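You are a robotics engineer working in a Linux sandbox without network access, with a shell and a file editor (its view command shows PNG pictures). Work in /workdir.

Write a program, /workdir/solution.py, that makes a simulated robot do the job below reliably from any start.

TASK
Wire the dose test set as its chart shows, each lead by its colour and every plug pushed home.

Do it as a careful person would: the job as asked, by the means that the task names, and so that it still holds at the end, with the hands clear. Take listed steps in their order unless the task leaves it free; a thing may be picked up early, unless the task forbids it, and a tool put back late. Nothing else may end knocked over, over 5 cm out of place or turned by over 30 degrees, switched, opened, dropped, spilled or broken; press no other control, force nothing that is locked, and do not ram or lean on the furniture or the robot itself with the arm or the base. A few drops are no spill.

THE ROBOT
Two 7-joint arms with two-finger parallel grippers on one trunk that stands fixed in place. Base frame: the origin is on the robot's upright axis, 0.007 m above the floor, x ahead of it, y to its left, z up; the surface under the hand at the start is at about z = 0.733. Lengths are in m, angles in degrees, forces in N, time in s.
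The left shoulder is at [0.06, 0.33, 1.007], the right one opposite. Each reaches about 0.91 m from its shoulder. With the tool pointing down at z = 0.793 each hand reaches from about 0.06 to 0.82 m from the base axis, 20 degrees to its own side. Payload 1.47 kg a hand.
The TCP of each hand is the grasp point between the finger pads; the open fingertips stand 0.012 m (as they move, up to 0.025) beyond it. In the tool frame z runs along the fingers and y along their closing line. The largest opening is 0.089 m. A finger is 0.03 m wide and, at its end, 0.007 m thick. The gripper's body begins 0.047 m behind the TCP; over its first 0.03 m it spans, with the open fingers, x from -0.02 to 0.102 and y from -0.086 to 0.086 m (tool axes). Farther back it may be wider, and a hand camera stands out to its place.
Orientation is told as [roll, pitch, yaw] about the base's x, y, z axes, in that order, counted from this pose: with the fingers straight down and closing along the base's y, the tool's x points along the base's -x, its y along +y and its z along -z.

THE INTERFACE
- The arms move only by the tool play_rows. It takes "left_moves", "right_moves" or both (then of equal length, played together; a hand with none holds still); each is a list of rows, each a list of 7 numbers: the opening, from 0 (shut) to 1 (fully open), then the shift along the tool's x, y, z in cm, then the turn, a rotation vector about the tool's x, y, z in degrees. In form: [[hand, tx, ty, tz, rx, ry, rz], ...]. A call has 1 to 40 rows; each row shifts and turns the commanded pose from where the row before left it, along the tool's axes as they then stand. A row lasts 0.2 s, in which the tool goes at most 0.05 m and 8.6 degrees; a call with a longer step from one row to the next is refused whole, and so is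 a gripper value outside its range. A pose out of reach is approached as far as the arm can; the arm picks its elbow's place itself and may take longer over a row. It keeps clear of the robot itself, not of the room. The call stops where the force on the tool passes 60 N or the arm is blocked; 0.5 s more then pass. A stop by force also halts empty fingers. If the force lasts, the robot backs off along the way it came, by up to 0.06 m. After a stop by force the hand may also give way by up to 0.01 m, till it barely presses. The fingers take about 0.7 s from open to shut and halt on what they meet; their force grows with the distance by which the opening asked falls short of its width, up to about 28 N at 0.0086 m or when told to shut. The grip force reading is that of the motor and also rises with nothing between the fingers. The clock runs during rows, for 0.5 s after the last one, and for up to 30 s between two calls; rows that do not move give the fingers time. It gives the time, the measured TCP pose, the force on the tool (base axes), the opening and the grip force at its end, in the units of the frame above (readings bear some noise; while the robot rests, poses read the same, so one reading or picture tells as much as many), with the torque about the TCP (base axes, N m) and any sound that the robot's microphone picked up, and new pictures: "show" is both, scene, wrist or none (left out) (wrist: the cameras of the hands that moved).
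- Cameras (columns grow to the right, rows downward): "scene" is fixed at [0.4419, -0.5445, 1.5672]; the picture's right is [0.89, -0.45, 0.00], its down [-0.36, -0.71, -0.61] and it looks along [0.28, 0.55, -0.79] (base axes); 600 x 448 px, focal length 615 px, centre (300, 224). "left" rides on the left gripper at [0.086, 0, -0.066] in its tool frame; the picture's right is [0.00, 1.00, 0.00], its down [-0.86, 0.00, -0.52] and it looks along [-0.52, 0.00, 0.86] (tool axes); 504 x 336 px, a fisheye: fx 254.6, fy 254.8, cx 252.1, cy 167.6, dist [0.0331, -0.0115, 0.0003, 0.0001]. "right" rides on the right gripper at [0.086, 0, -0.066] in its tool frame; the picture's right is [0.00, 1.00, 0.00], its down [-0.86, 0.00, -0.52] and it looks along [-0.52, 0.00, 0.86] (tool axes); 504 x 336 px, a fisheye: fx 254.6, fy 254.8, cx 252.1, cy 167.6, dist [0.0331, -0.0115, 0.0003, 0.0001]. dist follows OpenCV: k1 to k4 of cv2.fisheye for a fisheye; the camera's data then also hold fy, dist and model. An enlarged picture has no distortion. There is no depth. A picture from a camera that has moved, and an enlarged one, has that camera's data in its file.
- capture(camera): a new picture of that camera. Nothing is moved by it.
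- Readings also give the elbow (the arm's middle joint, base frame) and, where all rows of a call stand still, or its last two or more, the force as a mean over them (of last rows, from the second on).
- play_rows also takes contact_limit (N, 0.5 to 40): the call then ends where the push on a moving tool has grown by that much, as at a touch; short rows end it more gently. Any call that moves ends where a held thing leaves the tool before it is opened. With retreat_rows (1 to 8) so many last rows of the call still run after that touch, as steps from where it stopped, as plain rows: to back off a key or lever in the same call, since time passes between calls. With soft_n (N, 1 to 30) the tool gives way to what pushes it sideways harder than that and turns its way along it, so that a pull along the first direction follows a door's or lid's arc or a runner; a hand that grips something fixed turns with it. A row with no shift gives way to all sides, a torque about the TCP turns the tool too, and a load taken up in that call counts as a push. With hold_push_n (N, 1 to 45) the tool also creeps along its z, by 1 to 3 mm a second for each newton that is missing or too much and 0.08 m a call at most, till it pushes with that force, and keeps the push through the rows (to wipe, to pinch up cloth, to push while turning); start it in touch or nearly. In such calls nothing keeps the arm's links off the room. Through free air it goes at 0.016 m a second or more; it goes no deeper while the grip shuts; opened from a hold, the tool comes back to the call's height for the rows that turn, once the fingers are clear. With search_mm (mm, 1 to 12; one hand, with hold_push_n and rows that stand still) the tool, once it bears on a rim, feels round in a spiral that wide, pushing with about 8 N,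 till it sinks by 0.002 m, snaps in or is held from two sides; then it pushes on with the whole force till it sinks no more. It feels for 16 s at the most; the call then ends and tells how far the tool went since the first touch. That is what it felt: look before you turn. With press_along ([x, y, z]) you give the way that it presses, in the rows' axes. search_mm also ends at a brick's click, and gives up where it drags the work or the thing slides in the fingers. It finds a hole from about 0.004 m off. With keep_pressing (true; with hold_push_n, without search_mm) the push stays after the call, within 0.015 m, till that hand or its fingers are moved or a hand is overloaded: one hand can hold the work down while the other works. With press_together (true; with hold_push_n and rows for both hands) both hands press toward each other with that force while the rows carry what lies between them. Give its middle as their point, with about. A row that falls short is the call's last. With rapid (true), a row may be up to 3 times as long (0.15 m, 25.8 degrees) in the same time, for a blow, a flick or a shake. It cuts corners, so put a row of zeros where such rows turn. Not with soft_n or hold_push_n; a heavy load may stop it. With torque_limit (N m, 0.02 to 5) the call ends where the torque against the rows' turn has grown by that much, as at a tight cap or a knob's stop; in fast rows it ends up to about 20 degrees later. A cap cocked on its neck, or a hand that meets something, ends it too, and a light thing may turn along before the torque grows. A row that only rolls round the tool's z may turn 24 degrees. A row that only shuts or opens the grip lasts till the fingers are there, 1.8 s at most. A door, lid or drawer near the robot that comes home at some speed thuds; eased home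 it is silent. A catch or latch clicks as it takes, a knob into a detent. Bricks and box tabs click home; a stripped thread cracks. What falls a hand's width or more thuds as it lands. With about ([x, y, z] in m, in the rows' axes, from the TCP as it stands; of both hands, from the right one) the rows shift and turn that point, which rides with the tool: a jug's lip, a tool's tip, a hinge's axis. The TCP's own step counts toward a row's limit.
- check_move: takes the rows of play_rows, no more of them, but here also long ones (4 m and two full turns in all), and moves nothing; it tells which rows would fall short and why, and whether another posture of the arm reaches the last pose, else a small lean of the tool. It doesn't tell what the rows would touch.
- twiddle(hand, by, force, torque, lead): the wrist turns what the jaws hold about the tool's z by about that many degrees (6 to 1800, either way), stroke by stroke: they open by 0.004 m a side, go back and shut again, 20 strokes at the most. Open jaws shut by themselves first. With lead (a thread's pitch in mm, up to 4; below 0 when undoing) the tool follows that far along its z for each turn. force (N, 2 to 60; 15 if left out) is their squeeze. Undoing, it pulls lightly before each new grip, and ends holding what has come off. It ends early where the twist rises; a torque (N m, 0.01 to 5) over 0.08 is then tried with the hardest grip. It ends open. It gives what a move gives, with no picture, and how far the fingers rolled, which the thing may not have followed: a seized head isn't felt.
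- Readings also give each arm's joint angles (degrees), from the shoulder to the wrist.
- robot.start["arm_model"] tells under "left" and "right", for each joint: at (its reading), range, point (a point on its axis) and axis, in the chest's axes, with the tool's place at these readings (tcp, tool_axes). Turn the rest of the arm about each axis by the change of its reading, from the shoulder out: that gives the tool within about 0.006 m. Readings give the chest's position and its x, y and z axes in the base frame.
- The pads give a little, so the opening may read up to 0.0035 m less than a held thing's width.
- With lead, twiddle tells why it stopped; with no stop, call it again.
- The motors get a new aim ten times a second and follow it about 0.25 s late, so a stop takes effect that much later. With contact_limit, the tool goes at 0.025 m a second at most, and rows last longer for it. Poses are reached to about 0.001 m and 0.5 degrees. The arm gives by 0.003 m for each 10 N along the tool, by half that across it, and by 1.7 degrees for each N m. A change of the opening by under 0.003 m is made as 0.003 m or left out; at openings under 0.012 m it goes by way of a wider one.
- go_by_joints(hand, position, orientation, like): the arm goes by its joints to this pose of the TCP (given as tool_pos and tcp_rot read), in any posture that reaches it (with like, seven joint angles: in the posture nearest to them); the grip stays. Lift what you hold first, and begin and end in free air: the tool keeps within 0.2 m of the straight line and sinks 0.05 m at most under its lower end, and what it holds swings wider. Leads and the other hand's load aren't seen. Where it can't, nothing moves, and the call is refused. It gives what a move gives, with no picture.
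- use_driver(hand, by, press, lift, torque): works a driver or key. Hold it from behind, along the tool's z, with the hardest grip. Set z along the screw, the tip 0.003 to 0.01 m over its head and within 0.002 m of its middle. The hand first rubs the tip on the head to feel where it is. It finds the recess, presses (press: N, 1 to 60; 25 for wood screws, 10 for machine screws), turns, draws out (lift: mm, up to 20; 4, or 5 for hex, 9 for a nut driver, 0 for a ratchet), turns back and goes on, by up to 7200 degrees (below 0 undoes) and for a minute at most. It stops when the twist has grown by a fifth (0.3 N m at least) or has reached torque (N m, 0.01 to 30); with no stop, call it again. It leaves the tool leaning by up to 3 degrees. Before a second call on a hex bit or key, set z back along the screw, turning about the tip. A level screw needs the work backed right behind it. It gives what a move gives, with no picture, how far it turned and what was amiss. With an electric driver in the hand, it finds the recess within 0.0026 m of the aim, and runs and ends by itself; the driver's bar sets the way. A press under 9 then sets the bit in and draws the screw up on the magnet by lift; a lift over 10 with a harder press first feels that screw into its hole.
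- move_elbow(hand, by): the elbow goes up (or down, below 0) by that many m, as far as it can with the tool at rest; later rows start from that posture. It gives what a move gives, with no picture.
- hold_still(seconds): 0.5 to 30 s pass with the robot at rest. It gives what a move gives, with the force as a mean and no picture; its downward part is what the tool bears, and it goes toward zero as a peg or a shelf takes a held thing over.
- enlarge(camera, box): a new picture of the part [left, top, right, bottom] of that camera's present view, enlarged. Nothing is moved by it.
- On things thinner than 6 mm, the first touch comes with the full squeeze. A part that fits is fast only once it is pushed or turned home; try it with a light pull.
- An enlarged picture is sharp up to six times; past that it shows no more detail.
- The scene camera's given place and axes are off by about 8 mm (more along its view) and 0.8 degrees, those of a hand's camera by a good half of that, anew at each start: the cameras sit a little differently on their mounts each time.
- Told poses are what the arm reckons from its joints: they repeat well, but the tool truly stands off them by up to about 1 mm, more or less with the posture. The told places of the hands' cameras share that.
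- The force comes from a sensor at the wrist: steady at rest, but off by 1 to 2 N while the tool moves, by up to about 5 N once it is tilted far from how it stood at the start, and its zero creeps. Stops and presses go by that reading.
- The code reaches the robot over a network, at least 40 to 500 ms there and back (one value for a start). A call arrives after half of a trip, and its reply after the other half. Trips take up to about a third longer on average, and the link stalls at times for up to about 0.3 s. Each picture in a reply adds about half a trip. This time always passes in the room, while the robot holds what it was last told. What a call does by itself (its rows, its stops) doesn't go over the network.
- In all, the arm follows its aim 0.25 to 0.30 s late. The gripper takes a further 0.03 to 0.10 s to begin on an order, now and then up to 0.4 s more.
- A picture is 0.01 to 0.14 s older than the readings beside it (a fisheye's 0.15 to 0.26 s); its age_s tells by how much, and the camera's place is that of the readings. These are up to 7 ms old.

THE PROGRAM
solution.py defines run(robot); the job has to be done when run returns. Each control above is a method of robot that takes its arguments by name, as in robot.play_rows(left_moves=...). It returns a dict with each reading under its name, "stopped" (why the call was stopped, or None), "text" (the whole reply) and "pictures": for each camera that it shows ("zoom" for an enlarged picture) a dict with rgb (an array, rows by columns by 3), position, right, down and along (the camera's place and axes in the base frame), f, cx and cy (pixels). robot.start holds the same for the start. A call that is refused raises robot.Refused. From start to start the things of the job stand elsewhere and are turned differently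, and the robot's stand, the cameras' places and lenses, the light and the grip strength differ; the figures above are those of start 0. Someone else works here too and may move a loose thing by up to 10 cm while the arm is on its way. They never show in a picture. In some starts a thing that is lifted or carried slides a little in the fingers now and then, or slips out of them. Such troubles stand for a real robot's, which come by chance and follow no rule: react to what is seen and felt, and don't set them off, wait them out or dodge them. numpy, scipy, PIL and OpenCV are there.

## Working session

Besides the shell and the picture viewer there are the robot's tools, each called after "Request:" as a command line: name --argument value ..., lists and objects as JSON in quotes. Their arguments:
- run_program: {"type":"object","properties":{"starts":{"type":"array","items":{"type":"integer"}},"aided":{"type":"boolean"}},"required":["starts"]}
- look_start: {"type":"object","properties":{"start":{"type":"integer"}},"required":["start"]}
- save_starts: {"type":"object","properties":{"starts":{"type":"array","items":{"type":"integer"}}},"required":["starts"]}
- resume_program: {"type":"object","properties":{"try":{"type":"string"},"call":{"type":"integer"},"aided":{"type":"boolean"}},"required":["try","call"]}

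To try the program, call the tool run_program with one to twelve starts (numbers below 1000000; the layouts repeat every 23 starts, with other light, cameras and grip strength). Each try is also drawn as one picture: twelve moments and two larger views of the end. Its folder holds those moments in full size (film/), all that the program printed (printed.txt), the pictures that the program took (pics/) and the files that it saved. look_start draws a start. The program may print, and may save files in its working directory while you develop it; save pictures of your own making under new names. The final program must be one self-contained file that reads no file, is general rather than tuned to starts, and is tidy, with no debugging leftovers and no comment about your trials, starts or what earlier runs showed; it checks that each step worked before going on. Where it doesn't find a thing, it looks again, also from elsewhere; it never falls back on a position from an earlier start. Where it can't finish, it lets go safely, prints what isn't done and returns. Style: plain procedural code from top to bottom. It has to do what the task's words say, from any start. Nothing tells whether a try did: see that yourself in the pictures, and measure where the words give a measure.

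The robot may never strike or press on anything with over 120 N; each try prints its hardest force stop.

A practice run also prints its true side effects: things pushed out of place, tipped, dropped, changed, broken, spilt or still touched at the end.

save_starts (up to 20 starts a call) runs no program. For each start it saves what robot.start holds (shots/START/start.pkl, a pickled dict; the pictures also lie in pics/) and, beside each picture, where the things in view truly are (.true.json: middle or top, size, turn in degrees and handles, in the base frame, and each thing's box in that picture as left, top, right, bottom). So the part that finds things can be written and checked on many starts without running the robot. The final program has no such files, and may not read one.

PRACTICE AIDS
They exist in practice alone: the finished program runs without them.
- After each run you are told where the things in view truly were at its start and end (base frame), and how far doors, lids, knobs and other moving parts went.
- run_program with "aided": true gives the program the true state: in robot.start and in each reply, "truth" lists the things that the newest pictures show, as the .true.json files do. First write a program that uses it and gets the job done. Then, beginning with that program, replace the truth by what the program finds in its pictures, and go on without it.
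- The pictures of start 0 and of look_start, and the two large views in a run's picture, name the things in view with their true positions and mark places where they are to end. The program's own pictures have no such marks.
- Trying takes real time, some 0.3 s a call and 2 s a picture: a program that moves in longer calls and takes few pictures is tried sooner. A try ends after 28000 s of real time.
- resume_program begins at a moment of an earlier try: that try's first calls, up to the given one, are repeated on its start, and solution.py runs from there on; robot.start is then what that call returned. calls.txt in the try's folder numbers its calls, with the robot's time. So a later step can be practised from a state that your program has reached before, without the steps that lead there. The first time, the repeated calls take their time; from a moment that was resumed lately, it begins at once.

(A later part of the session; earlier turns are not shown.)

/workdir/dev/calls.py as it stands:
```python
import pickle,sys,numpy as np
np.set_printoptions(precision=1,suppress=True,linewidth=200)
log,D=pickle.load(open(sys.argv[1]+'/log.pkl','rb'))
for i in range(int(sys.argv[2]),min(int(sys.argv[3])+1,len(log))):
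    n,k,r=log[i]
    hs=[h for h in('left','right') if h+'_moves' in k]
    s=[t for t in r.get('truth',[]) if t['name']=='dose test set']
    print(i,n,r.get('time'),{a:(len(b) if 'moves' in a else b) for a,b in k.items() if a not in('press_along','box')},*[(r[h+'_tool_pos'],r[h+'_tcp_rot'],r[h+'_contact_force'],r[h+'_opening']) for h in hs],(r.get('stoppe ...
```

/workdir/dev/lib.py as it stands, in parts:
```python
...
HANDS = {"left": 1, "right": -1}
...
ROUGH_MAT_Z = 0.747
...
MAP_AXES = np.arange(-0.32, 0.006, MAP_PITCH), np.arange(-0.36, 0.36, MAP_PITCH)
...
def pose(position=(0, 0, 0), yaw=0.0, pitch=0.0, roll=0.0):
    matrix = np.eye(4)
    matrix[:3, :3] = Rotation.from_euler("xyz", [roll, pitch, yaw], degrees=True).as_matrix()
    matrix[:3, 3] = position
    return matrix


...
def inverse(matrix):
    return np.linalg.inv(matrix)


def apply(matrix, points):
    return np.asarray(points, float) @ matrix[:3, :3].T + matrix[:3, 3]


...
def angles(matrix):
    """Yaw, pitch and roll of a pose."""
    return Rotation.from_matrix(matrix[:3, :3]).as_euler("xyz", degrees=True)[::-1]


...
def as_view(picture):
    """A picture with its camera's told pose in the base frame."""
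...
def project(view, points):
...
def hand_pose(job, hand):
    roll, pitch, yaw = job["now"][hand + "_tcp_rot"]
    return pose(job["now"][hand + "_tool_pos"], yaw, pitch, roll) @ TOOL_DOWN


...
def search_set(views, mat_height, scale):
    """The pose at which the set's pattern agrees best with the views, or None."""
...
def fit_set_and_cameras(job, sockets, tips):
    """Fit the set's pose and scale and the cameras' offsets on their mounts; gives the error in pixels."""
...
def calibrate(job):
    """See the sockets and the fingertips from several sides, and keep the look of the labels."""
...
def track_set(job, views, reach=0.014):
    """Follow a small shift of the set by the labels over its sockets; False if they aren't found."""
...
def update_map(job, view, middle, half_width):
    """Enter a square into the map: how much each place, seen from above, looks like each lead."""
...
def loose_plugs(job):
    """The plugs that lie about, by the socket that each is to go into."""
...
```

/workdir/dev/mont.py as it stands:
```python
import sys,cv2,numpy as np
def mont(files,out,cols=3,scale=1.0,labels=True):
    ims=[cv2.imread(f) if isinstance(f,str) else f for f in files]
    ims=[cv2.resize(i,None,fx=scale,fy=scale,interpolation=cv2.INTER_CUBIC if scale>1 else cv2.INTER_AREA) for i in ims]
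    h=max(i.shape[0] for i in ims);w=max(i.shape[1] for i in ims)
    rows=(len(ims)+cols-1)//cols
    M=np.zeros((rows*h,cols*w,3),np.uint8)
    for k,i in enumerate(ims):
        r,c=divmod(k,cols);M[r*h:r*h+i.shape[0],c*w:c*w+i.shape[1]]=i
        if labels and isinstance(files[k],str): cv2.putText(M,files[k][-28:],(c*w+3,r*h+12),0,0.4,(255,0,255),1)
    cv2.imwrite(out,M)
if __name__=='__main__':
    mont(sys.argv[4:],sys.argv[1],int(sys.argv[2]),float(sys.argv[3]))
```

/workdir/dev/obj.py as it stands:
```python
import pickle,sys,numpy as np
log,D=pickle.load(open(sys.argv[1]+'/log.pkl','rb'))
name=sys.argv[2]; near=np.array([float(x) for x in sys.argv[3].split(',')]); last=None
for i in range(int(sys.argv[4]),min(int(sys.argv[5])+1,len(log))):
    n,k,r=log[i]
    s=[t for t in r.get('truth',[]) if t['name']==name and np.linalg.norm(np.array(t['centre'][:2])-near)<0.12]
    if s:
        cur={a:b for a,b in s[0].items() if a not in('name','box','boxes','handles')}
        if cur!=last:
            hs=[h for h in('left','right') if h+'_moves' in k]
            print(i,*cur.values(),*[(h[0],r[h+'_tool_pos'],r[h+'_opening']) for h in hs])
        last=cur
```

View /workdir/view/show.png

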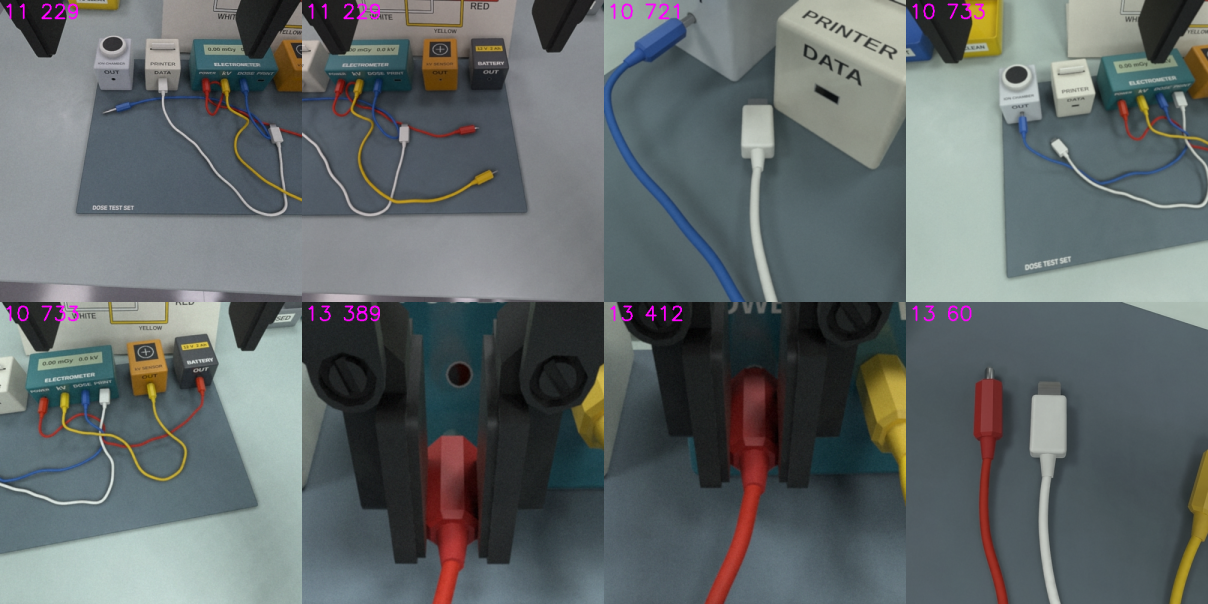

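```bash
cd /workdir && cat > dev/limits.py <<'E'
import pickle,sys,numpy as np,re,collections
for d in sys.argv[1:]:
    log,D=pickle.load(open(d+'/log.pkl','rb'))
    c=collections.Counter(); fl={'left':0,'right':0}; tot=0
    for i,(n,k,r) in enumerate(log):
        if n!='play_rows': continue
        tot+=1
        for h in fl:
            f=abs(r[h+'_joint angles'][2])>120; fl[h]+=f
            m=re.search(h+r' hand out of reach.*?\(row \d+: (.*?)[;(].*?short by ([\d.]+)',r['text'])
            if m: c[(h[0],m.group(1).replace('the arm ','').replace(' at its end ',''),'F' if f else '')]+=1
    print(d[5:],tot,fl,dict(c))
E
python3 dev/limits.py runs/009* runs/010* | cut -c1-330; python3 - <<'E'
import pickle,numpy as np
log,D=pickle.load(open('/workdir/runs/010_start7/log.pkl','rb'))
last=None
for i,(n,k,r) in enumerate(log[:215]):
    if 'left_joint angles' in r:
        q=np.round(r['left_joint angles']).astype(int)
        if last is None or np.abs(q-last).max()>25: print(i,r['left_tool_pos'],r['left_tcp_rot'],q,r['left_elbow']); last=q
E
```

```text
009_start0 272 {'left': 0, 'right': 0} {}
009_start1 224 {'left': 0, 'right': 21} {}
009_start2 276 {'left': 0, 'right': 0} {}
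009_start3 240 {'left': 0, 'right': 10} {}
009_start4 287 {'left': 0, 'right': 5} {('r', 'joint 1', ''): 1, ('l', 'is stretched', ''): 1}
009_start5 293 {'left': 0, 'right': 0} {('r', 'is stretched', ''): 3}
009_start6 247 {'left': 2, 'right': 0} {('r', 'is stretched', ''): 1}
009_start7 290 {'left': 0, 'right': 1} {}
010_start0 321 {'left': 261, 'right': 144} {('l', 'joint 3, 7', 'F'): 5, ('r', 'joint 3, 7', 'F'): 1}
010_start10 651 {'left': 42, 'right': 0} {('r', 'is stretched', ''): 14}
010_start11 434 {'left': 25, 'right': 2} {('l', 'would meet the other arm', ''): 1, ('r', 'is stretched', ''): 28}
010_start13 508 {'left': 462, 'right': 144} {('l', 'joint 3, 7', 'F'): 14, ('r', 'joint 3, 7', 'F'): 9, ('l', 'is stretched', 'F'): 1, ('l', 'would meet the other arm', 'F'): 1}
010_start19 254 {'left': 25, 'right': 172} {('r', 'joint 3, 7', 'F'): 2, ('l', 'joint 3, 7', 'F'): 2}
010_start2 270 {'left': 19, 'right': 39} {}
010_start4 247 {'left': 0, 'right': 47} {('l', 'is stretched', ''): 1, ('r', 'joint 3, 7', 'F'): 3}
010_start7 352 {'left': 289, 'right': 119} {('l', 'joint 3, 7', 'F'): 5, ('r', 'joint 3, 7', 'F'): 8}
0 [0.4204, 0.1931, 1.0538] [0.0, 0.0, 0.0] [  72  -26  -42  120  -17   80 -143] [0.0652, 0.429, 1.288]
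2 [0.5124, -0.0515, 0.9014] [-0.1, -29.8, -2.0] [  80   19  -38  118  -20   26 -120] [0.1148, 0.2029, 1.2711]
4 [0.5925, -0.0169, 0.8809] [-0.1, -20.0, -17.3] [  50   26  -17  105    3   31 -164] [0.1839, 0.207, 1.248]
6 [0.5603, 0.1268, 0.8747] [-0.1, -35.1, -2.2] [  78   15  -57  138  -28    2 -129] [0.1248, 0.2398, 1.2829]
8 [0.5993, 0.0813, 0.8952] [0.1, -15.0, 37.8] [  64   29  -41  101    6   50 -118] [0.17, 0.1859, 1.2429]
10 [0.359, 0.3994, 1.0596] [0.0, -0.1, 30.0] [  49  -50  -40  130  -29   92 -131] [-0.0459, 0.5009, 1.226]
18 [0.461, 0.0943, 1.064] [0.0, -0.1, -2.4] [  79   -4  -47  104   -3   79 -149] [0.1, 0.323, 1.302]
21 [0.3596, 0.4001, 1.0599] [-0.1, -0.1, 30.0] [  50  -50  -40  130  -30   92 -130] [-0.045, 0.5048, 1.2238]
31 [0.4608, 0.0948, 1.064] [-0.1, -0.2, -2.8] [  81   -5  -48  104   -4   78 -149] [0.1, 0.3258, 1.3019]
34 [0.3594, 0.4, 1.0601] [0.0, 0.2, 29.8] [  51  -51  -41  130  -30   93 -130] [-0.041, 0.509, 1.2219]
43 [0.4622, 0.1059, 1.0631] [-0.1, 0.2, -2.5] [  84   -6  -52  105   -5   79 -150] [0.1009, 0.3328, 1.3019]
54 [0.4232, -0.0016, 0.8562] [-25.1, 0.1, -2.3] [   9    8   28  134   36   30 -175] [0.14, 0.292, 1.2908]
66 [0.4226, 0.0093, 0.8323] [-26.4, -1.2, -1.9] [ -27   18   64  139   17   19 -164] [0.1842, 0.341, 1.2779]
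67 [0.4229, 0.0095, 0.9566] [-26.4, -1.1, -1.9] [ -71   20  109  132    4   38 -149] [0.1341, 0.3929, 1.2879]
71 [0.4602, 0.0948, 1.0621] [0.0, 0.1, -2.6] [ -78    8  113  104   -8   79 -146] [0.1121, 0.3411, 1.2999]
75 [0.5374, 0.1709, 0.8878] [-0.2, 0.2, 84.6] [-100  -26  112  115   30   57  -98] [0.134, 0.193, 1.261]
81 [0.5307, -0.0051, 0.8409] [0.0, -7.9, -2.6] [-107  -31  139  107   22   44 -160] [0.147, 0.162, 1.2371]
109 [0.6067, -0.0059, 0.9607] [-0.4, -7.4, -2.4] [-117  -36  137   79   22   67 -163] [0.184, 0.166, 1.2218]
110 [0.4606, 0.0955, 1.0639] [0.1, -0.3, -2.7] [ -97    5  130  105   -4   78 -149] [0.101, 0.3278, 1.3019]
115 [0.3601, 0.4, 1.0598] [0.0, 0.0, 30.2] [-131   50  140  130  -29   92 -130] [-0.0459, 0.5011, 1.2258]
123 [0.4604, 0.0705, 1.0635] [-0.1, 0.0, -2.5] [ -98    1  131  102   -1   79 -149] [0.1031, 0.3059, 1.2999]
132 [0.4482, -0.0385, 0.8573] [-24.6, -0.1, -2.6] [-137  -14  176  124   40   34 -175] [0.1499, 0.251, 1.2788]
144 [0.4607, 0.0944, 1.0641] [0.2, 0.2, -2.2] [-120    3  151  104   -2   79 -150] [0.0971, 0.3159, 1.3019]
150 [0.4234, 0.1291, 0.8886] [0.2, -0.2, 124.5] [-114    5  143  135   -4   49  -24] [0.0949, 0.3279, 1.3031]
154 [0.4443, 0.1024, 0.7756] [0.0, -7.8, 126.0] [-118  -22  150  126   12   43  -30] [0.155, 0.21, 1.2631]
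156 [0.5295, -0.0401, 0.8395] [0.3, -7.9, -2.4] [-119  -31  155  102   10   44 -149] [0.1709, 0.1742, 1.2349]
183 [0.6063, -0.0408, 0.9595] [-0.1, -7.5, -3.2] [-127  -36  154   73   13   68 -155] [0.2051, 0.1748, 1.2149]
184 [0.4608, 0.0949, 1.0635] [-0.1, -0.1, -2.6] [-116    4  148  105   -2   78 -151] [0.096, 0.3189, 1.302]
191 [0.358, 0.3995, 1.0607] [0.0, 0.0, 30.1] [-140   45  144  131  -24   89 -136] [-0.0568, 0.4691, 1.2431]
200 [0.4517, -0.1099, 1.0632] [0.2, 0.0, -2.3] [-112  -26  151   69   12   88 -141] [0.146, 0.18, 1.249]
209 [0.4177, -0.2118, 0.8554] [-24.8, -0.1, -2.4] [-109  -32  160  100   45   37 -161] [0.1419, 0.149, 1.2289]
```

```bash
cd /workdir && cat > dev/compl.py <<'E'
import pickle,sys,numpy as np,glob
sys.path.insert(0,'dev')
from lib import *
np.set_printoptions(precision=2,suppress=True,linewidth=200)
S=pickle.load(open('shots/0/start.pkl','rb'))
def jac(h,q):
    m=S['arm_model'][h]; T=np.eye(4); P=[];A=[]
    for a0,a,p,ax in zip(m['at'],q,m['point'],m['axis']):
        P.append(apply(T,p)); A.append(T[:3,:3]@ax)
        R=np.eye(4); R[:3,:3]=Rotation.from_rotvec(np.array(ax)*(a-a0),degrees=True).as_matrix()
        T=T@pose(p)@R@pose(-np.array(p))
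    z=T[:3,:3]@m['tool_axes'][2]
    tip=apply(T,m['tcp'])+0.025*z
    return np.array([np.cross(a,tip-p) for a,p in zip(A,P)]).T,z,tip-P[0]
data=[]
for d in sorted(glob.glob('runs/'+sys.argv[1]+'*')):
    log,D=pickle.load(open(d+'/log.pkl','rb'))
    for i,(n,k,r) in enumerate(log):
        if k.get('keep_pressing') and not log[i+1][1].get('keep_pressing'):
            h=[x for x in k if 'moves' in x][0][:-6]
            j=next(j for j in range(i+1,len(log)) if h+'_moves' in log[j][1])
            if log[j][2]['stopped'] or log[j+1][2]['stopped'] or 'out of reach' in log[j+1][2]['text']: continue
            T=lambda j: hand_pose({'now':log[j][2]},h)
            rows=np.sum(log[j][1][h+'_moves']+log[j+1][1][h+'_moves'],0)[1:4]/100
            cmd=T(j+1)[:3,3]-T(j+1)[:3,:3]@rows
            F=np.array(log[j-1][2][h+'_contact_force'])
            if F[2]>15: data.append((T(j-1)[:3,3]-cmd,F,*jac(h,log[j-1][2][h+'_joint angles'])))
y=np.concatenate([x[0] for x in data])*1000
print(len(data),'dev norms',np.percentile([np.linalg.norm(x[0])*1000 for x in data],[0,25,50,75,90,100]))
def fit(feat):
    X=np.concatenate([np.array(feat(*x[1:])).T for x in data]); c=np.linalg.lstsq(X,y,rcond=None)[0]; print(c,'rms',(X@c-y).reshape(-1,3).std(0)); return c
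f1=lambda F,J,z,r:[F,r@r*F-r*(r@F)]
f2=lambda F,J,z,r:[F,z*(z@F),r@r*F-r*(r@F)]
f3=lambda F,J,z,r:[F,z*(z@F)]+[J[:,i]*(J[:,i]@F) for i in range(6)]
c1=fit(f1); c2=fit(f2); c3=fit(f3)
for x in data[::9]: print(x[0]*1000,x[1],x[4])
E
python3 dev/compl.py 010
```

```text
52 dev norms [13.16 24.22 28.42 31.28 35.38 38.02]
[0.05 1.97] rms [2.61 1.46 1.5 ]
[ 0.21 -0.12  1.76] rms [2.23 1.89 1.22]
[0.13 0.17 0.35 0.85 1.26 1.19 2.06 1.6 ] rms [0.87 0.75 0.72]
[14.84 -2.68 21.8 ] [ 8.3 -0.5 34.4] [ 0.41 -0.31 -0.26]
[14.1  -1.06 18.42] [ 8.3  1.  35.8] [ 0.42 -0.22 -0.26]
[11.83 -5.04 29.51] [10.  -1.3 35.8] [ 0.51 -0.33 -0.26]
[14.66  5.31 24.53] [ 8.8  3.5 35.7] [ 0.48  0.29 -0.27]
[12.86 -5.32 20.55] [ 9.2 -0.3 36.4] [ 0.35 -0.36 -0.25]
[12.7   1.   20.67] [12.4  2.1 35.7] [ 0.43  0.13 -0.26]
```

```bash
cd /workdir && cat >> dev/compl.py <<'E'
rowsA=[];rowsB=[]
for d in sorted(glob.glob('runs/'+sys.argv[1]+'*')):
    log,D=pickle.load(open(d+'/log.pkl','rb'))
    for i,(n,k,r) in enumerate(log):
        if k.get('keep_pressing'):
            h=[x for x in k if 'moves' in x][0][:-6]
            J,z,rr=jac(h,r[h+'_joint angles']); Cj=J[:,:6]@np.diag(c3[2:])@J[:,:6].T; C=Cj+c3[0]*np.eye(3)+c3[1]*np.outer(z,z)
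            F=np.array(r[h+'_contact_force'])
            if r['stopped']:
                F0=np.array(log[i-1][2][h+'_contact_force']); dv=C@F0-10*hand_pose({'now':r},h)[:3,:3]@np.sum(k[h+'_moves'],0)[1:4]
                K=np.linalg.inv(C); F=K@dv; F=F+K[:,2]*(35-F[2])/K[2,2]
            tau=J.T@F
            (rowsB if r['stopped'] else rowsA).append([np.linalg.norm(C@F),np.linalg.norm(Cj@F),np.linalg.norm(rr),*np.abs(tau[:6])])
A=np.array(rowsA);B=np.array(rowsB)
print('ok top');print(A[np.argsort(-A[:,0])[:8]]); print('blocked'); print(B[np.argsort(B[:,0])])
E
python3 dev/compl.py 010 | tail -26
```

```text
[12.7   1.   20.67] [12.4  2.1 35.7] [ 0.43  0.13 -0.26]
ok top
[[38.33 30.61  0.74  4.48 25.04  7.09 17.11  0.81  5.63]
 [38.18 30.5   0.76  5.43 22.66  9.57 17.64  0.15  7.74]
 [37.48 29.73  0.76  4.33 22.33 10.38 16.52  0.04  7.41]
 [36.97 29.38  0.7   3.5  24.51  1.99 18.02  0.39  5.64]
 [36.9  28.89  0.77  1.87 22.37 12.12 14.87  0.84  6.46]
 [36.76 29.35  0.74  2.48 24.62  5.01 16.86  0.93  4.85]
 [36.74 29.01  0.71  4.4  24.07  7.16 16.82  0.72  5.32]
 [36.6  28.83  0.75  2.55 21.36 12.19 15.89  0.6   7.22]]
blocked
[[38.38 30.71  0.72  4.76 24.79  7.38 17.95  0.88  5.88]
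 [38.82 31.12  0.74  4.76 25.07  7.89 17.64  0.98  5.87]
 [38.89 30.92  0.79  2.4  23.98 12.11 15.41  0.8   7.11]
 [39.37 31.72  0.75  5.11 25.27  8.51 17.58  0.85  6.13]
 [39.44 31.73  0.75  4.64 25.44  8.04 17.78  1.04  6.02]
 [39.45 31.44  0.76  3.64 23.45 11.4  17.63  0.54  7.87]
 [39.57 31.76  0.79  1.95 24.29 11.78 16.19  0.74  7.36]
 [40.23 32.11  0.83  2.41 26.38 10.69 14.93  1.06  6.93]
 [40.25 32.02  0.85  1.99 27.26  7.25 14.96  1.32  5.8 ]
 [40.26 32.49  0.77  3.14 26.74  5.96 18.18  1.64  5.44]
 [40.8  32.76  0.82  2.21 26.09 11.61 15.62  0.93  7.47]
 [40.87 32.99  0.79  3.69 27.07  6.72 17.7   1.62  5.68]
 [41.82 33.91  0.81  4.23 27.66  6.87 17.64  1.54  6.01]
 [41.83 33.93  0.8   2.86 27.24  3.16 18.8   1.08  6.21]
 [43.98 36.2   0.84  2.79 27.99  9.53 17.92  0.22  8.34]]
```

```bash
cd /workdir && python3 dev/calls.py runs/010_start11 566 582 | cut -c1-230; python3 dev/obj.py runs/010_start11 "yellow plug" 0.77,0.05 555 590 | cut -c1-200; python3 dev/calls.py runs/010_start10 86 104 | cut -c1-230 | grep left_m;  python3 dev/obj.py runs/010_start10 "red plug" 0.61,0.16 80 110 | cut -c1-200
```

```text
566 play_rows 1119.0 {'right_moves': 12, 'left_moves': 12} ([0.3592, 0.6047, 1.0584], [-0.4, 0.0, 30.0], [-0.1, 0.3, 0.5], 0.0888) ([0.7231, 0.0522, 0.8683], [0.3, -23.9, -1.3], [0.2, 0.2, 0.0], 0.0176)   ([0.719, 0.185, 0.781], -
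567 play_rows 1121.7 {'right_moves': 3, 'contact_limit': 6} ([0.7235, 0.0528, 0.8232], [0.3, -24.0, -1.3], [0.1, 0.1, -0.2], 0.0176)   ([0.719, 0.185, 0.781], -91.0)
568 play_rows 1122.8 {'right_moves': 2} ([0.7235, 0.0516, 0.8228], [0.3, -23.9, -1.3], [0.0, 0.0, 0.0], 0.0176)   ([0.719, 0.185, 0.781], -91.0)
569 play_rows 1125.1 {'right_moves': 8, 'contact_limit': 6} ([0.7236, 0.0518, 0.805], [0.3, -24.0, -1.3], [0.1, -0.1, 0.4], 0.0176)   ([0.719, 0.185, 0.781], -91.0)
570 play_rows 1126.5 {'right_moves': 3} ([0.7235, 0.0515, 0.8048], [0.3, -23.9, -1.8], [0.1, -0.1, 0.0], 0.0092)   ([0.719, 0.185, 0.781], -91.0)
571 play_rows 1128.4 {'right_moves': 6, 'hold_push_n': 6, 'soft_n': 2} ([0.7384, 0.0506, 0.8055], [0.4, -24.0, -1.8], [0.0, 0.2, 0.4], 0.0092)   ([0.719, 0.185, 0.781], -91.0)
572 play_rows 1132.5 {'left_moves': 13} ([0.6153, 0.231, 1.0573], [-0.1, -0.2, -1.5], [0.0, 0.4, 0.3], 0.0888)   ([0.719, 0.185, 0.781], -91.0)
573 enlarge None {'camera': 'left'}   ([0.719, 0.185, 0.781], -91.0)
574 enlarge None {'camera': 'left'}   ([0.719, 0.185, 0.781], -91.0)
575 play_rows 1135.2 {'left_moves': 7} ([0.5839, 0.1248, 0.8505], [-25.0, -0.1, -1.4], [0.1, 0.7, 0.4], 0.0)   ([0.719, 0.185, 0.781], -91.0)
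576 play_rows 1139.5 {'left_moves': 4, 'contact_limit': 6} ([0.5834, 0.1048, 0.7664], [-25.0, -0.1, -1.4], [-0.1, 1.5, 2.3], 0.0)   ([0.719, 0.185, 0.781], -91.0)
577 play_rows 1141.2 {'left_moves': 5, 'hold_push_n': 35, 'keep_pressing': True} ([0.5835, 0.105, 0.7663], [-25.4, 0.0, -1.7], [-12.8, 12.6, 36.1], 0.0)   ([0.719, 0.185, 0.781], -91.0)
578 play_rows 1143.5 {'left_moves': 8, 'hold_push_n': 35, 'keep_pressing': True} ([0.5828, 0.1057, 0.7666], [-26.7, -1.5, -1.4], [8.5, -1.5, 36.2], 0.0)   ([0.719, 0.185, 0.781], -91.0)
579 play_rows 1145.2 {'left_moves': 5, 'hold_push_n': 35, 'keep_pressing': True} ([0.5827, 0.1058, 0.7667], [-26.7, -1.8, -1.3], [12.4, -2.8, 34.9], 0.0)   ([0.719, 0.185, 0.781], -91.0)
580 play_rows 1147.5 {'right_moves': 6, 'hold_push_n': 14, 'soft_n': 2} ([0.7491, 0.0503, 0.8073], [-0.2, -23.1, -1.5], [-7.1, -0.5, 2.7], 0.0101)   ([0.719, 0.185, 0.781], -91.0)
581 play_rows 1149.4 {'right_moves': 6, 'hold_push_n': 1, 'soft_n': 2} ([0.7485, 0.0495, 0.8085], [-0.1, -23.4, -1.6], [-1.7, 1.7, 2.3], 0.0067)   ([0.719, 0.185, 0.781], -91.0)
582 play_rows 1151.1 {'left_moves': 5} ([0.5826, 0.1058, 0.7667], [-26.8, -1.8, -1.2], [-2.2, 2.9, 9.6], 0.0)   ([0.719, 0.185, 0.781], -91.0)
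555 [0.769, 0.049, 0.782] [0.013, 0.013, 0.05] 60.0 88 [0.775, 0.79] ('r', [0.7427, 0.0482, 0.9524], 0.0221)
569 [0.769, 0.049, 0.782] [0.013, 0.013, 0.05] 63.0 88 [0.775, 0.79] ('r', [0.7236, 0.0518, 0.805], 0.0176)
570 [0.769, 0.049, 0.782] [0.013, 0.013, 0.05] 66.0 89 [0.775, 0.789] ('r', [0.7235, 0.0515, 0.8048], 0.0092)
571 [0.769, 0.049, 0.781] [0.013, 0.013, 0.05] 98.0 91 [0.774, 0.788] ('r', [0.7384, 0.0506, 0.8055], 0.0092)
572 [0.769, 0.049, 0.781] [0.013, 0.013, 0.05] 121.0 92 [0.773, 0.788] ('l', [0.6153, 0.231, 1.0573], 0.0888)
576 [0.769, 0.049, 0.781] [0.013, 0.013, 0.05] 119.0 92 [0.774, 0.788] ('l', [0.5834, 0.1048, 0.7664], 0.0)
577 [0.769, 0.049, 0.781] [0.013, 0.013, 0.05] 117.0 91 [0.774, 0.788] ('l', [0.5835, 0.105, 0.7663], 0.0)
578 [0.769, 0.049, 0.781] [0.013, 0.013, 0.05] 114.0 91 [0.774, 0.788] ('l', [0.5828, 0.1057, 0.7666], 0.0)
579 [0.769, 0.049, 0.781] [0.013, 0.013, 0.05] 112.0 91 [0.774, 0.788] ('l', [0.5827, 0.1058, 0.7667], 0.0)
580 [0.769, 0.049, 0.781] [0.013, 0.013, 0.05] 161.0 92 [0.773, 0.788] ('r', [0.7491, 0.0503, 0.8073], 0.0101)
581 [0.769, 0.049, 0.781] [0.013, 0.013, 0.05] -169.0 92 [0.773, 0.788] ('r', [0.7485, 0.0495, 0.8085], 0.0067)
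582 [0.769, 0.049, 0.781] [0.013, 0.013, 0.05] -153.0 92 [0.773, 0.788] ('l', [0.5826, 0.1058, 0.7667], 0.0)
583 [0.769, 0.049, 0.781] [0.013, 0.013, 0.05] -167.0 93 [0.773, 0.788] ('l', [0.5836, 0.136, 0.8216], 0.0)
584 [0.769, 0.049, 0.78] [0.013, 0.013, 0.05] -173.0 93 [0.773, 0.788] ('l', [0.5832, 0.1359, 0.9487], 0.0)
585 [0.769, 0.049, 0.781] [0.013, 0.013, 0.05] -171.0 92 [0.773, 0.788] ('r', [0.7478, 0.0485, 0.8071], 0.0199)
86 play_rows 184.5 {'left_moves': 10, 'right_moves': 10} ([0.5726, 0.1544, 0.8695], [-0.2, 0.0, 7.2], [0.0, -0.3, -0.2], 0.0175) ([0.3601, -0.4, 1.0591], [-0.1, -0.1, -29.8], [0.0, 0.1, 0.0], 0.0888)   ([0.561, 0.098, 0.782], -83.
87 play_rows 187.4 {'left_moves': 3, 'contact_limit': 6} ([0.5728, 0.1553, 0.8218], [-0.2, 0.0, 7.2], [0.0, -0.5, 0.0], 0.0175)   ([0.561, 0.098, 0.782], -83.0)
88 play_rows 188.4 {'left_moves': 2} ([0.5734, 0.154, 0.8206], [-0.2, 0.0, 7.2], [-0.1, -0.5, 0.0], 0.0175)   ([0.561, 0.098, 0.782], -83.0)
89 play_rows 189.4 {'left_moves': 2} ([0.572, 0.1548, 0.8208], [-0.2, 0.0, 7.2], [0.1, -0.5, 0.1], 0.0175)   ([0.561, 0.098, 0.782], -83.0)
90 play_rows 191.6 {'left_moves': 8, 'contact_limit': 6} ([0.5721, 0.1549, 0.8026], [-0.2, 0.0, 7.2], [0.1, -0.3, -0.1], 0.0175)   ([0.561, 0.098, 0.782], -83.0)
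91 play_rows 192.9 {'left_moves': 3} ([0.572, 0.1548, 0.8027], [-0.2, 0.0, 7.2], [-0.1, -0.5, 0.1], 0.0077)   ([0.561, 0.098, 0.782], -83.0)
92 play_rows 194.7 {'left_moves': 6, 'hold_push_n': 6, 'soft_n': 2} ([0.5783, 0.155, 0.802], [0.1, 0.2, 7.0], [-3.3, -1.2, -0.2], 0.0077)   ([0.563, 0.099, 0.782], -83.0)
101 play_rows 211.3 {'left_moves': 6, 'hold_push_n': 14, 'soft_n': 2} ([0.5839, 0.155, 0.7999], [0.2, 1.3, 6.9], [-12.7, -1.5, -0.1], 0.0077)   ([0.567, 0.101, 0.782], -84.0)
102 play_rows 213.1 {'left_moves': 6, 'hold_push_n': 20, 'soft_n': 2} ([0.5845, 0.155, 0.7999], [0.4, 2.8, 7.2], [-20.3, -1.4, 1.4], 0.0077)   ([0.567, 0.101, 0.782], -84.0)
103 play_rows 214.9 {'left_moves': 6, 'hold_push_n': 26, 'soft_n': 2} ([0.5894, 0.1549, 0.8004], [0.5, 5.1, 7.0], [-21.4, -3.2, 1.7], 0.0077)   ([0.571, 0.1, 0.782], -84.0)
104 play_rows 216.7 {'left_moves': 6, 'hold_push_n': 1, 'soft_n': 2} ([0.588, 0.1571, 0.8051], [0.2, 3.8, 7.3], [-1.6, -2.3, -1.8], 0.0079)   ([0.57, 0.1, 0.782], -84.0)
80 [0.605, 0.157, 0.783] [0.013, 0.013, 0.046] -82.0 89 [0.776, 0.79]
91 [0.605, 0.158, 0.783] [0.013, 0.013, 0.046] -84.0 89 [0.776, 0.79] ('l', [0.572, 0.1548, 0.8027], 0.0077)
92 [0.607, 0.158, 0.783] [0.013, 0.013, 0.046] -84.0 91 [0.776, 0.789] ('l', [0.5783, 0.155, 0.802], 0.0077)
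93 [0.608, 0.158, 0.783] [0.013, 0.013, 0.046] -84.0 90 [0.776, 0.789] ('r', [0.4747, -0.0375, 1.0592], 0.0888)
96 [0.608, 0.158, 0.783] [0.013, 0.013, 0.046] -83.0 90 [0.776, 0.79] ('r', [0.4319, 0.0637, 0.8528], 0.0)
98 [0.612, 0.159, 0.783] [0.013, 0.013, 0.046] -82.0 88 [0.776, 0.791] ('r', [0.4317, 0.086, 0.7672], 0.0)
99 [0.612, 0.159, 0.783] [0.013, 0.013, 0.046] -82.0 89 [0.776, 0.791] ('r', [0.4312, 0.0856, 0.7674], 0.0)
101 [0.612, 0.159, 0.781] [0.013, 0.013, 0.046] -81.0 95 [0.773, 0.789] ('l', [0.5839, 0.155, 0.7999], 0.0077)
102 [0.612, 0.159, 0.781] [0.013, 0.013, 0.046] -81.0 95 [0.772, 0.789] ('l', [0.5845, 0.155, 0.7999], 0.0077)
103 [0.616, 0.158, 0.781] [0.013, 0.013, 0.046] -84.0 95 [0.772, 0.789] ('l', [0.5894, 0.1549, 0.8004], 0.0077)
104 [0.616, 0.159, 0.784] [0.013, 0.013, 0.046] -87.0 87 [0.776, 0.791] ('l', [0.588, 0.1571, 0.8051], 0.0079)
105 [0.616, 0.16, 0.784] [0.013, 0.013, 0.046] -87.0 87 [0.776, 0.792] ('r', [0.4342, 0.0856, 0.7676], 0.0)
108 [0.616, 0.157, 0.784] [0.013, 0.013, 0.046] -81.0 87 [0.776, 0.792] ('l', [0.5885, 0.1595, 0.8056], 0.0199)
109 [0.616, 0.158, 0.785] [0.013, 0.013, 0.046] -82.0 85 [0.776, 0.793] ('l', [0.5905, 0.1585, 0.8309], 0.0199)
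```

```bash
cd /workdir && cat > dev/t_map.py <<'E'
import pickle,sys,numpy as np,cv2
sys.path.insert(0,'dev')
import lib; from lib import *
from mont import mont
lib.dbg=lambda *a,**k: print(*a) if not k else None
ims=[]
for a in sys.argv[1:]:
    d,c=a.split(':'); log,D=pickle.load(open('runs/'+d+'/log.pkl','rb'))
    n,t,x=min([e for e in D if e[1]=='survey'],key=lambda e:abs(e[0]-int(c)))
    job=x['job']; job['map']=np.zeros((len(MAP_AXES[0]),len(MAP_AXES[1]),4),np.float32)
    track_set(job,x['views'])
    for v,al in zip(x['views'],(0.15,-0.15)): update_map(job,v,[-0.16,1.2*al],0.185)
    print(n,{k:np.round(v[:2,3]*1000) for k,v in loose_plugs(job).items()},job['mistaken'])
    m=job['map']; im=np.clip(m@np.array([[255,80,0],[0,0,255],[0,255,255],[255,255,255]]),0,255).astype(np.uint8)
    ims.append(im[::-1,::-1].copy())
mont(ims,'view/show.png',2,0.8)
E
python3 dev/t_map.py 010_start11:208 010_start11:229 010_start11:285; grep "^\[2[0-4][0-9]\] \(blue\|track\|plug\|NOT\)" runs/010_start11/debug.txt | cut -c1-150
```

```text
track 6 [ 9.68001973  6.73394194 -1.37306689] 0.18787259207797377
blue [0.52, 0.52, 0.5, 0.49, 0.48, 0.37, 0.38, 0.34]
red [0.69, 0.45, 0.42, 0.38, 0.47, 0.42]
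yellow [0.8, 0.44, 0.43, 0.42, 0.4]
white [0.85, 0.42, 0.48, 0.5, 0.5, 0.4]
212 {'ion chamber OUT': array([-40., 209.]), 'battery OUT': array([ -91., -182.]), 'kV sensor OUT': array([-175., -206.]), 'electrometer PRINT': array([-20., -58.])} {'blue': [], 'red': [], 'yellow': [], 'white': []}
track 12 [ 1.86307907 -1.27829147 -0.44412401] 1.071889110760902
blue [0.52, 0.54, 0.5, 0.45, 0.49, 0.47, 0.41, 0.42]
red [0.7, 0.44, 0.47, 0.46, 0.46, 0.44]
yellow [0.8, 0.46, 0.44, 0.42, 0.42, 0.4, 0.4]
white [0.86, 0.46, 0.48]
229 {'ion chamber OUT': array([13., 66.]), 'battery OUT': array([ -90., -183.]), 'kV sensor OUT': array([-175., -207.]), 'electrometer PRINT': array([-98., -68.])} {'blue': [], 'red': [], 'yellow': [], 'white': []}
track 12 [ 1.41388974  0.39936701 -0.0699988 ] 1.5090829423312058
blue [0.59, 0.5, 0.43, 0.46, 0.45, 0.54, 0.32, 0.42]
red [0.69, 0.45, 0.47, 0.46, 0.43, 0.46, 0.38]
yellow [0.8, 0.43, 0.44, 0.43, 0.4, 0.4, 0.4]
286 {'ion chamber OUT': array([-46., 206.]), 'battery OUT': array([ -89., -182.]), 'kV sensor OUT': array([-174., -206.])} {'blue': [array([[-0.98768834,  0.15643447,  0.        ,  0.013     ],
       [-0.15643447, -0.98768834,  0.        ,  0.0655    ],
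       [ 0.        ,  0.        ,  1.        ,  0.007     ],
       [ 0.        ,  0.        ,  0.        ,  1.        ]]), array([[-0.9945219 ,  0.10452846,  0.        ,  0.0137    ],
       [-0.10452846, -0.9945219 ,  0.        ,  0.024     ],
       [ 0.        ,  0.        ,  1.        ,  0.007     ],
       [ 0.        ,  0.        ,  0.        ,  1.        ]])], 'red': [], 'yellow': [], 'white': []}
[212] track 6 [ 9.7  6.7 -1.4] 0.188
[216] blue [0.52, 0.52, 0.5, 0.49, 0.48, 0.37, 0.38, 0.34]
[218] plug electrometer PRINT 0.816 [-17.9 -57.9] 30.0 inf None None
[229] track 12 [ 1.9 -1.3 -0.4] 1.072
[233] blue [0.52, 0.54, 0.5, 0.45, 0.49, 0.47, 0.41, 0.42]
[235] plug ion chamber OUT 0.308 [ 0.2 68.4] -7.0 inf None None
[238] track 12 [-0.4  0.3 -0.1] 1.163
[242] blue [0.52, 0.49, 0.51, 0.48, 0.41, 0.41, 0.55, 0.3]
[244] plug ion chamber OUT 0.011 [ 4.3 17.1] -33.0 inf None None
[247] track 12 [ 0.1  0.3 -0. ] 1.128
```

View /workdir/view/show.png

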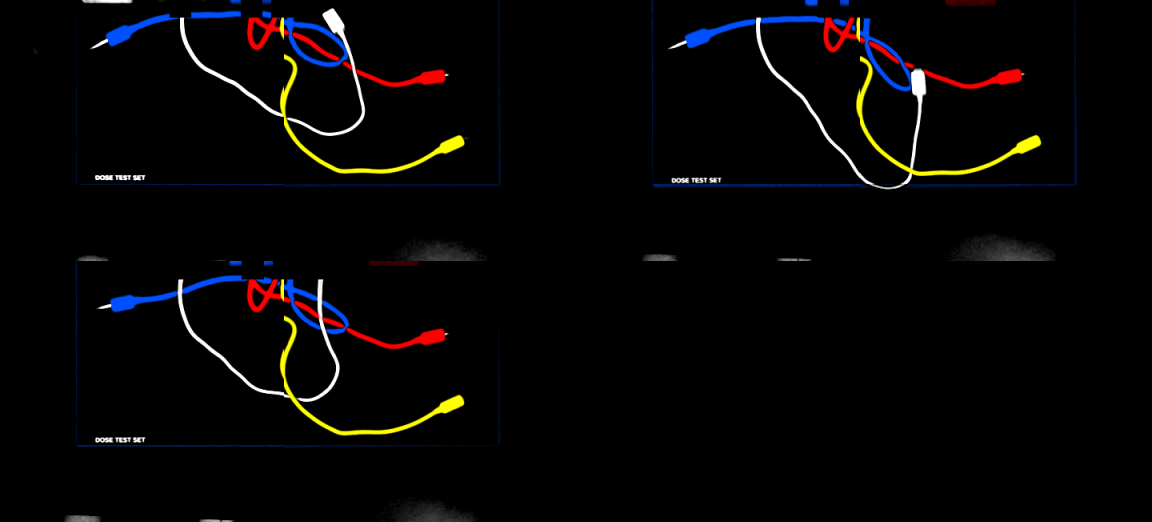

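```bash
cd /workdir && ls dev | tr '\n' ' '; ls runs/010_start13/pics | head -30 | tr '\n' ' '; cat runs/010_start13/pics/$(ls runs/010_start13/pics | grep zoom | grep -v true | grep json | head -1); grep -h brace runs/009*/debug.txt | awk '{print $(NF-1)}' | tr '\n' ' '
```

```text
ba0.py base.py blocked.py blue.py both.py cal0_left.npy cal0_right.npy cal1.pkl cal1.py cal2.py cal3.py calls.py collect.py colstat.py compl.py debug_tail.py ed.py exp_head.py inhand0.py inhand1.py lib.py limits.py m1.py m2.py mk.sh mont.py mountvar.py obj.py setmove.py shape.py show.py show_survey.py src_008 src_009 summ.py t_find.py t_gap.py t_map.py t_map2.py t_plan.py tips0.py top.py why.py 000_left.json 000_left.png 000_right.json 000_right.png 000_scene.json 000_scene.png 001_left.json 001_left.png 001_right.json 001_right.png 001_scene.json 001_scene.png 003_zoom.json 003_zoom.png 006_zoom.json 006_zoom.png 008_zoom.json 008_zoom.png 011_zoom.json 011_zoom.png 013_zoom.json 013_zoom.png 016_zoom.json 016_zoom.png 018_zoom.json 018_zoom.png 021_zoom.json 021_zoom.png 023_zoom.json 023_zoom.png {"position": [0.4734, -0.0001, 0.9159], "right": [-0.0151, 0.9999, 0.0013], "down": [0.4804, 0.0061, 0.8771], "along": [0.877, 0.0138, -0.4804], "f": 322.8, "cx": 249.9, "cy": 210.8, "age_s": 0.238}-0.437 -0.337 0.063 0.363 0.163 0.263 0.163 -0.629 -0.629 0.371 -0.429 -0.829 -0.029 0.071 -0.129 0.052 -0.248 -0.548 0.152 -0.248 0.052 -0.048 0.052 0.637 -0.063 -0.463 -0.563 -0.463 0.237 -0.463 -0.263 0.45 0.05 0.65 0.95 0.45 -0.35 -0.85 -0.537 -0.337 0.263 0.363 0.563 -0.237 0.963 0.063 0.863 -0.637 -0.16 0.34 0.44 0.14 -0.46 -0.26 -0.56 0.24 -0.341 -0.141 -0.241 0.159 -0.241 -0.241 -0.341 
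```

```bash
cd /workdir && cat > dev/t_cal.py <<'E'
import pickle,sys,numpy as np,cv2,json,glob,re
sys.path.insert(0,'dev')
import lib; from lib import *
np.set_printoptions(precision=1,suppress=True,linewidth=200)
lib.dbg=lambda *a,**k: None
class Fake:
    def __init__(s,d):
        s.log,s.D=pickle.load(open(d+'/log.pkl','rb')); s.d=d
        s.z=sorted(glob.glob(d+'/pics/*_zoom.png')); s.calls=[i for i,e in enumerate(s.log) if e[0]=='enlarge']; s.k=0
    def pic(s,p):
        j=json.load(open(p[:-3]+'json')); j['rgb']=cv2.imread(p)[...,::-1].copy(); return j
    def enlarge(s,**k):
        s.k+=1; return {'pictures':{'zoom':s.pic(s.z[s.k-1])}}
def load(d):
    R=Fake(d); job={'robot':R,'now':R.log[0][2],'scale':1.0}
    job['lens']={h:as_view(R.pic(d+'/pics/000_%s.png'%h)) for h in HANDS}
    job['mount']={h:inverse(hand_pose(job,h))@job['lens'][h]['told'] for h in HANDS}; job['skew']={h:np.eye(4) for h in HANDS}
    job['set']=search_set([as_view(R.pic(d+'/pics/001_%s.png'%h)) for h in('left','right','scene')],ROUGH_MAT_Z,1.0)
    def fb(job,*a): job['now']=R.log[R.calls[R.k]-1][2]
    lib.face_boxes=fb
    keep={}
    def fit(job,s,t): keep.update(s=s,t=t); return fit_set_and_cameras(job,s,t)
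    lib.fit_set_and_cameras=fit
    calibrate(job); del job['robot'],job['lens']
    slim=lambda L:[({k:v for k,v in a.items() if k!='rgb'},b,c) for a,b,c in L]
    txt=open(d+'/debug.txt').read()
    # touches
    T={'left':[],'right':[]}
    for n,k,r in R.log:
        if k.get('keep_pressing'):
            h=[x for x in k if 'moves' in x][0][:-6]; P=hand_pose({'now':r},h)
            T[h].append(apply(P,[0,0,0.025])[2]-0.0022*abs(P[2,1]))
    dx=[[float(x) for x in re.findall(r'\[(.*?)\]',l)[-1].split()] for l in txt.split('\n') if ' inhand ' in l and 'None' not in l]
    return job,slim(keep['s']),slim(keep['t']),{h:np.median(v) for h,v in T.items()},np.array(dx[:2])
if __name__=='__main__':
    out={}
    for d in sys.argv[1:]:
        out[d]=load(d)
    pickle.dump(out,open('dev/cal_sets.pkl','wb'))
E
python3 dev/t_cal.py runs/010* runs/009_start{1,3,5,6} && cat > dev/t_cal2.py <<'E'
import pickle,sys,numpy as np
sys.path.insert(0,'dev')
from lib import *
np.set_printoptions(precision=1,suppress=True,linewidth=200)
for d,(job,sockets,tips,T,dx) in pickle.load(open('dev/cal_sets.pkl','rb')).items():
    rough=job['set']; spread = np.array(([0.005] * 3 + [0.5] * 3) * 2 + [0.03] * 3 + [5.0, 0.05])
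    def unpack(x):
        x = x * spread
        return {"left": pose(x[:3], *x[3:6]), "right": pose(x[6:9], *x[9:12])}, rough @ pose(x[12:15], x[15]), 1 + x[16]
    def misses(x):
        skew, frame, scale = unpack(x)
        on_set = [project(dict(view, camera=view["told"] @ skew[view["hand"]]), apply(frame, scale * point)) - pixel for view, point, pixel in sockets]
        on_hand = [project(dict(view, camera=job["mount"][view["hand"]] @ skew[view["hand"]]), point) - pixel for view, point, pixel in tips]
        return np.concatenate(on_set + on_hand)
    z=np.mean(list(T.values()))
    print(d[5:],'touch',(np.array(list(T.values()))-rough[2,3])*1000,'seen dx,dy',dx.ravel(),end=' ')
    for w in(0,1e4):
        f=least_squares(lambda x:np.r_[misses(x),0.4*x,w*(unpack(x)[1][2,3]-z)],np.zeros(17),loss='soft_l1')
        sk,fr,sc=unpack(f.x); print('|',(inverse(rough)@fr)[:3,3]*1000,'%.4f'%sc,'cost %.1f'%f.cost,end=' ')
    print()
E
python3 dev/t_cal2.py
```

```text
010_start0 touch [0.7 0.8] seen dx,dy [ 0.8 -0.9 -0.7  1.2] | [0. 0. 0.] 1.0427 cost 3.6 | [-0.1  0.   0.8] 1.0420 cost 4.1 
010_start10 touch [-0.1 -0.5] seen dx,dy [ 0.7  0.3 -0.8  0.9] | [ 0.  0. -0.] 0.9735 cost 10.3 | [ 0.  -0.  -0.3] 0.9737 cost 10.4 
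010_start11 touch [-0.   0.1] seen dx,dy [-0.1  0.6  0.6  0.5] | [ 0.  0. -0.] 0.9658 cost 5.5 | [-0.  0.  0.] 0.9657 cost 5.5 
010_start13 touch [2.7 2.2] seen dx,dy [ 3.1 -1.9  5.7 -1.3] | [ 0. -0.  0.] 0.9831 cost 23.2 | [-0.2  0.   2.4] 0.9811 cost 28.2 
010_start19 touch [-1.4 -1.2] seen dx,dy [ 0.6 -0.5 -0.4 -0.1] | [ 0. -0. -0.] 1.0373 cost 3.6 | [ 0.1 -0.  -1.2] 1.0386 cost 4.8 
010_start2 touch [0.2 0.2] seen dx,dy [ 1.5  0.6 -0.5  0.2] | [0. 0. 0.] 0.9643 cost 7.7 | [-0.   0.   0.2] 0.9641 cost 7.8 
010_start4 touch [ 0.7 -0. ] seen dx,dy [0.1 0.4 0.5 0. ] | [0. 0. 0.] 1.0250 cost 2.1 | [-0.   0.   0.3] 1.0247 cost 2.2 
010_start7 touch [0.6 0.3] seen dx,dy [1.5 0.2 0.4 0.3] | [-0.  0.  0.] 0.9709 cost 2.9 | [-0.   0.   0.4] 0.9706 cost 3.1 
009_start1 touch [-1.  -0.9] seen dx,dy [ 4.3 -0.2  3.1  0.1] | [-0.  0.  0.] 1.0343 cost 3.3 | [ 0.1 -0.  -1. ] 1.0353 cost 4.1 
009_start3 touch [-1.6 -1.6] seen dx,dy [-1.4 -1.1 -0.1 -1.1] | [-0. -0.  0.] 0.9774 cost 6.0 | [ 0.  -0.  -1.6] 0.9785 cost 8.2 
009_start5 touch [-0.4 -0.6] seen dx,dy [2.4 2.  1.8 1.3] | [ 0.  0. -0.] 0.9631 cost 10.5 | [ 0.1  0.  -0.5] 0.9636 cost 10.7 
009_start6 touch [-0.7 -1.9] seen dx,dy [ 1.3 -0.   1.9 -1.4] | [ 0.  0. -0.] 1.0230 cost 3.8 | [ 0.2 -0.  -1.3] 1.0244 cost 5.3 
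```

```bash
cd /workdir && cat >> dev/t_cal2.py <<'E'
    m=misses(f.x).reshape(-1,2)
    if np.abs(m).max()>2: print('   sock',[(i,m[i]) for i in range(len(sockets)) if abs(m[i]).max()>1.2],'tips',[(i,x) for i,x in enumerate(m[len(sockets):]) if abs(x).max()>1.2])
E
python3 dev/t_cal2.py | grep -B1 sock | cut -c1-420 | sed 's/array//g'; grep track runs/010_start13/debug.txt | head -8;  grep track runs/009_start1/debug.txt | head -4
```

```text
010_start10 touch [-0.1 -0.5] seen dx,dy [ 0.7  0.3 -0.8  0.9] | [ 0.  0. -0.] 0.9735 cost 10.3 | [ 0.  -0.  -0.3] 0.9737 cost 10.4 
   sock [(11, ([1.2, 0.3])), (16, ([-1.9, -0. ])), (17, ([-2., -0.])), (18, ([-2.1,  0. ])), (19, ([-2.1, -0.1]))] tips []
--
010_start13 touch [2.7 2.2] seen dx,dy [ 3.1 -1.9  5.7 -1.3] | [ 0. -0.  0.] 0.9831 cost 23.2 | [-0.2  0.   2.4] 0.9811 cost 28.2 
   sock [(0, ([ 0.5, -1.5])), (1, ([ 0.3, -1.6])), (2, ([ 0.3, -1.5])), (3, ([-0.2, -1.7])), (4, ([0. , 1.8])), (5, ([-0.1,  1.5])), (6, ([-0.4,  1.4]))] tips [(13, ([-10.3,  -7.3]))]
[20] track 12 [-2.4  1.4 -0.6] 1.298
[31] track 4 [ 2.6 -0.6  0.6] 0.141
[57] track 12 [ 0.8 -0.   0. ] 1.376
[69] track 12 [ 0.6  0.2 -0. ] 1.319
[81] track 12 [0.6 0.2 0. ] 1.419
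[92] track 5 [-0.6  0.8  0.4] 0.254
[117] track 12 [ 1.2  0.2 -0.1] 1.613
[130] track 12 [ 1.2  0.2 -0.1] 1.531
[20] track 12 [ 1.  -1.9 -0.2] 12
[31] track 6 [-0.1 -3.6 -0. ] 6
[53] track 12 [ 7.5  1.4 -0.9] 12
[62] track 6 [0.1 1.7 0.3] 6
```

```bash
cd /workdir && python3 - <<'E'
import pickle,sys,numpy as np
sys.path.insert(0,'dev')
from lib import *
np.set_printoptions(precision=2,suppress=True,linewidth=200)
C=pickle.load(open('dev/cal_sets.pkl','rb'))
for d in('runs/010_start13','runs/010_start10','runs/010_start4'):
    job,s,t,T,dx=C[d]; seen=[]
    for v,_,_ in s:
        if not any(np.allclose(v['told'],x) for x in seen):
            seen.append(v['told']); m=inverse(job['mount'][v['hand']])@v['mount']; print(d[-7:],v['hand'][0],m[:3,3]*1000,angles(m),v['age_s'],v['f'])
E
```

```text
start13 l [-0.59  0.57  0.09] [-0.05 -0.04 -0.07] 0.238 322.8
start13 l [ 0.37 -0.15 -0.08] [ 0.06 -0.06 -0.06] 0.248 378.6
start13 l [-0.05  0.03 -0.06] [ 0.08 -0.    0.01] 0.255 372.1
start13 l [ 0.28 -0.45  0.05] [ 0.12 -0.01 -0.1 ] 0.252 392.5
start13 r [-0.33  0.2   0.16] [ 0.06  0.01 -0.02] 0.177 328.6
start13 r [ 0.53 -0.13 -0.06] [ 0.08  0.06 -0.07] 0.186 298.1
start13 r [0.02 0.15 0.11] [-0.03 -0.01 -0.04] 0.174 298.1
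start13 r [-0.22 -0.23 -0.21] [-0.11  0.08 -0.08] 0.167 301.5
start10 l [ 0.23 -0.19 -0.14] [-0.07 -0.11 -0.07] 0.183 328.5
start10 l [-0.48 -0.07  0.12] [-0.08 -0.05 -0.06] 0.192 366.0
start10 l [-0.01  0.11 -0.02] [-0.03 -0.02 -0.04] 0.175 360.0
start10 l [0.26 0.14 0.04] [-0.03  0.08 -0.04] 0.188 370.1
start10 r [-0.14 -0.04  0.  ] [-0.01 -0.04 -0.02] 0.245 328.6
start10 r [-0.06 -0.18  0.06] [-0.02 -0.11 -0.04] 0.242 360.7
start10 r [ 0.32  0.04 -0.13] [-0.04 -0.11  0.01] 0.233 355.9
start10 r [-0.12  0.18  0.06] [-0.06 -0.03 -0.08] 0.235 374.1
_start4 l [ 0.08 -0.04  0.06] [ 0.03 -0.01  0.03] 0.239 328.5
_start4 l [ 0.2  -0.13  0.23] [ 0.04  0.09 -0.03] 0.233 338.2
_start4 l [-0.15  0.07 -0.55] [0.06 0.08 0.14] 0.22 334.5
_start4 l [-0.12  0.1   0.25] [-0.04 -0.06  0.01] 0.218 349.6
_start4 r [-0.34  0.04  0.13] [ 0.07  0.   -0.07] 0.193 328.6
_start4 r [ 0.07 -0.06 -0.11] [ 0.02 -0.03 -0.07] 0.193 317.2
_start4 r [ 0.11  0.22 -0.23] [ 0.01  0.05 -0.01] 0.201 317.2
_start4 r [ 0.16 -0.2   0.21] [ 0.02 -0.03 -0.13] 0.185 325.2
```

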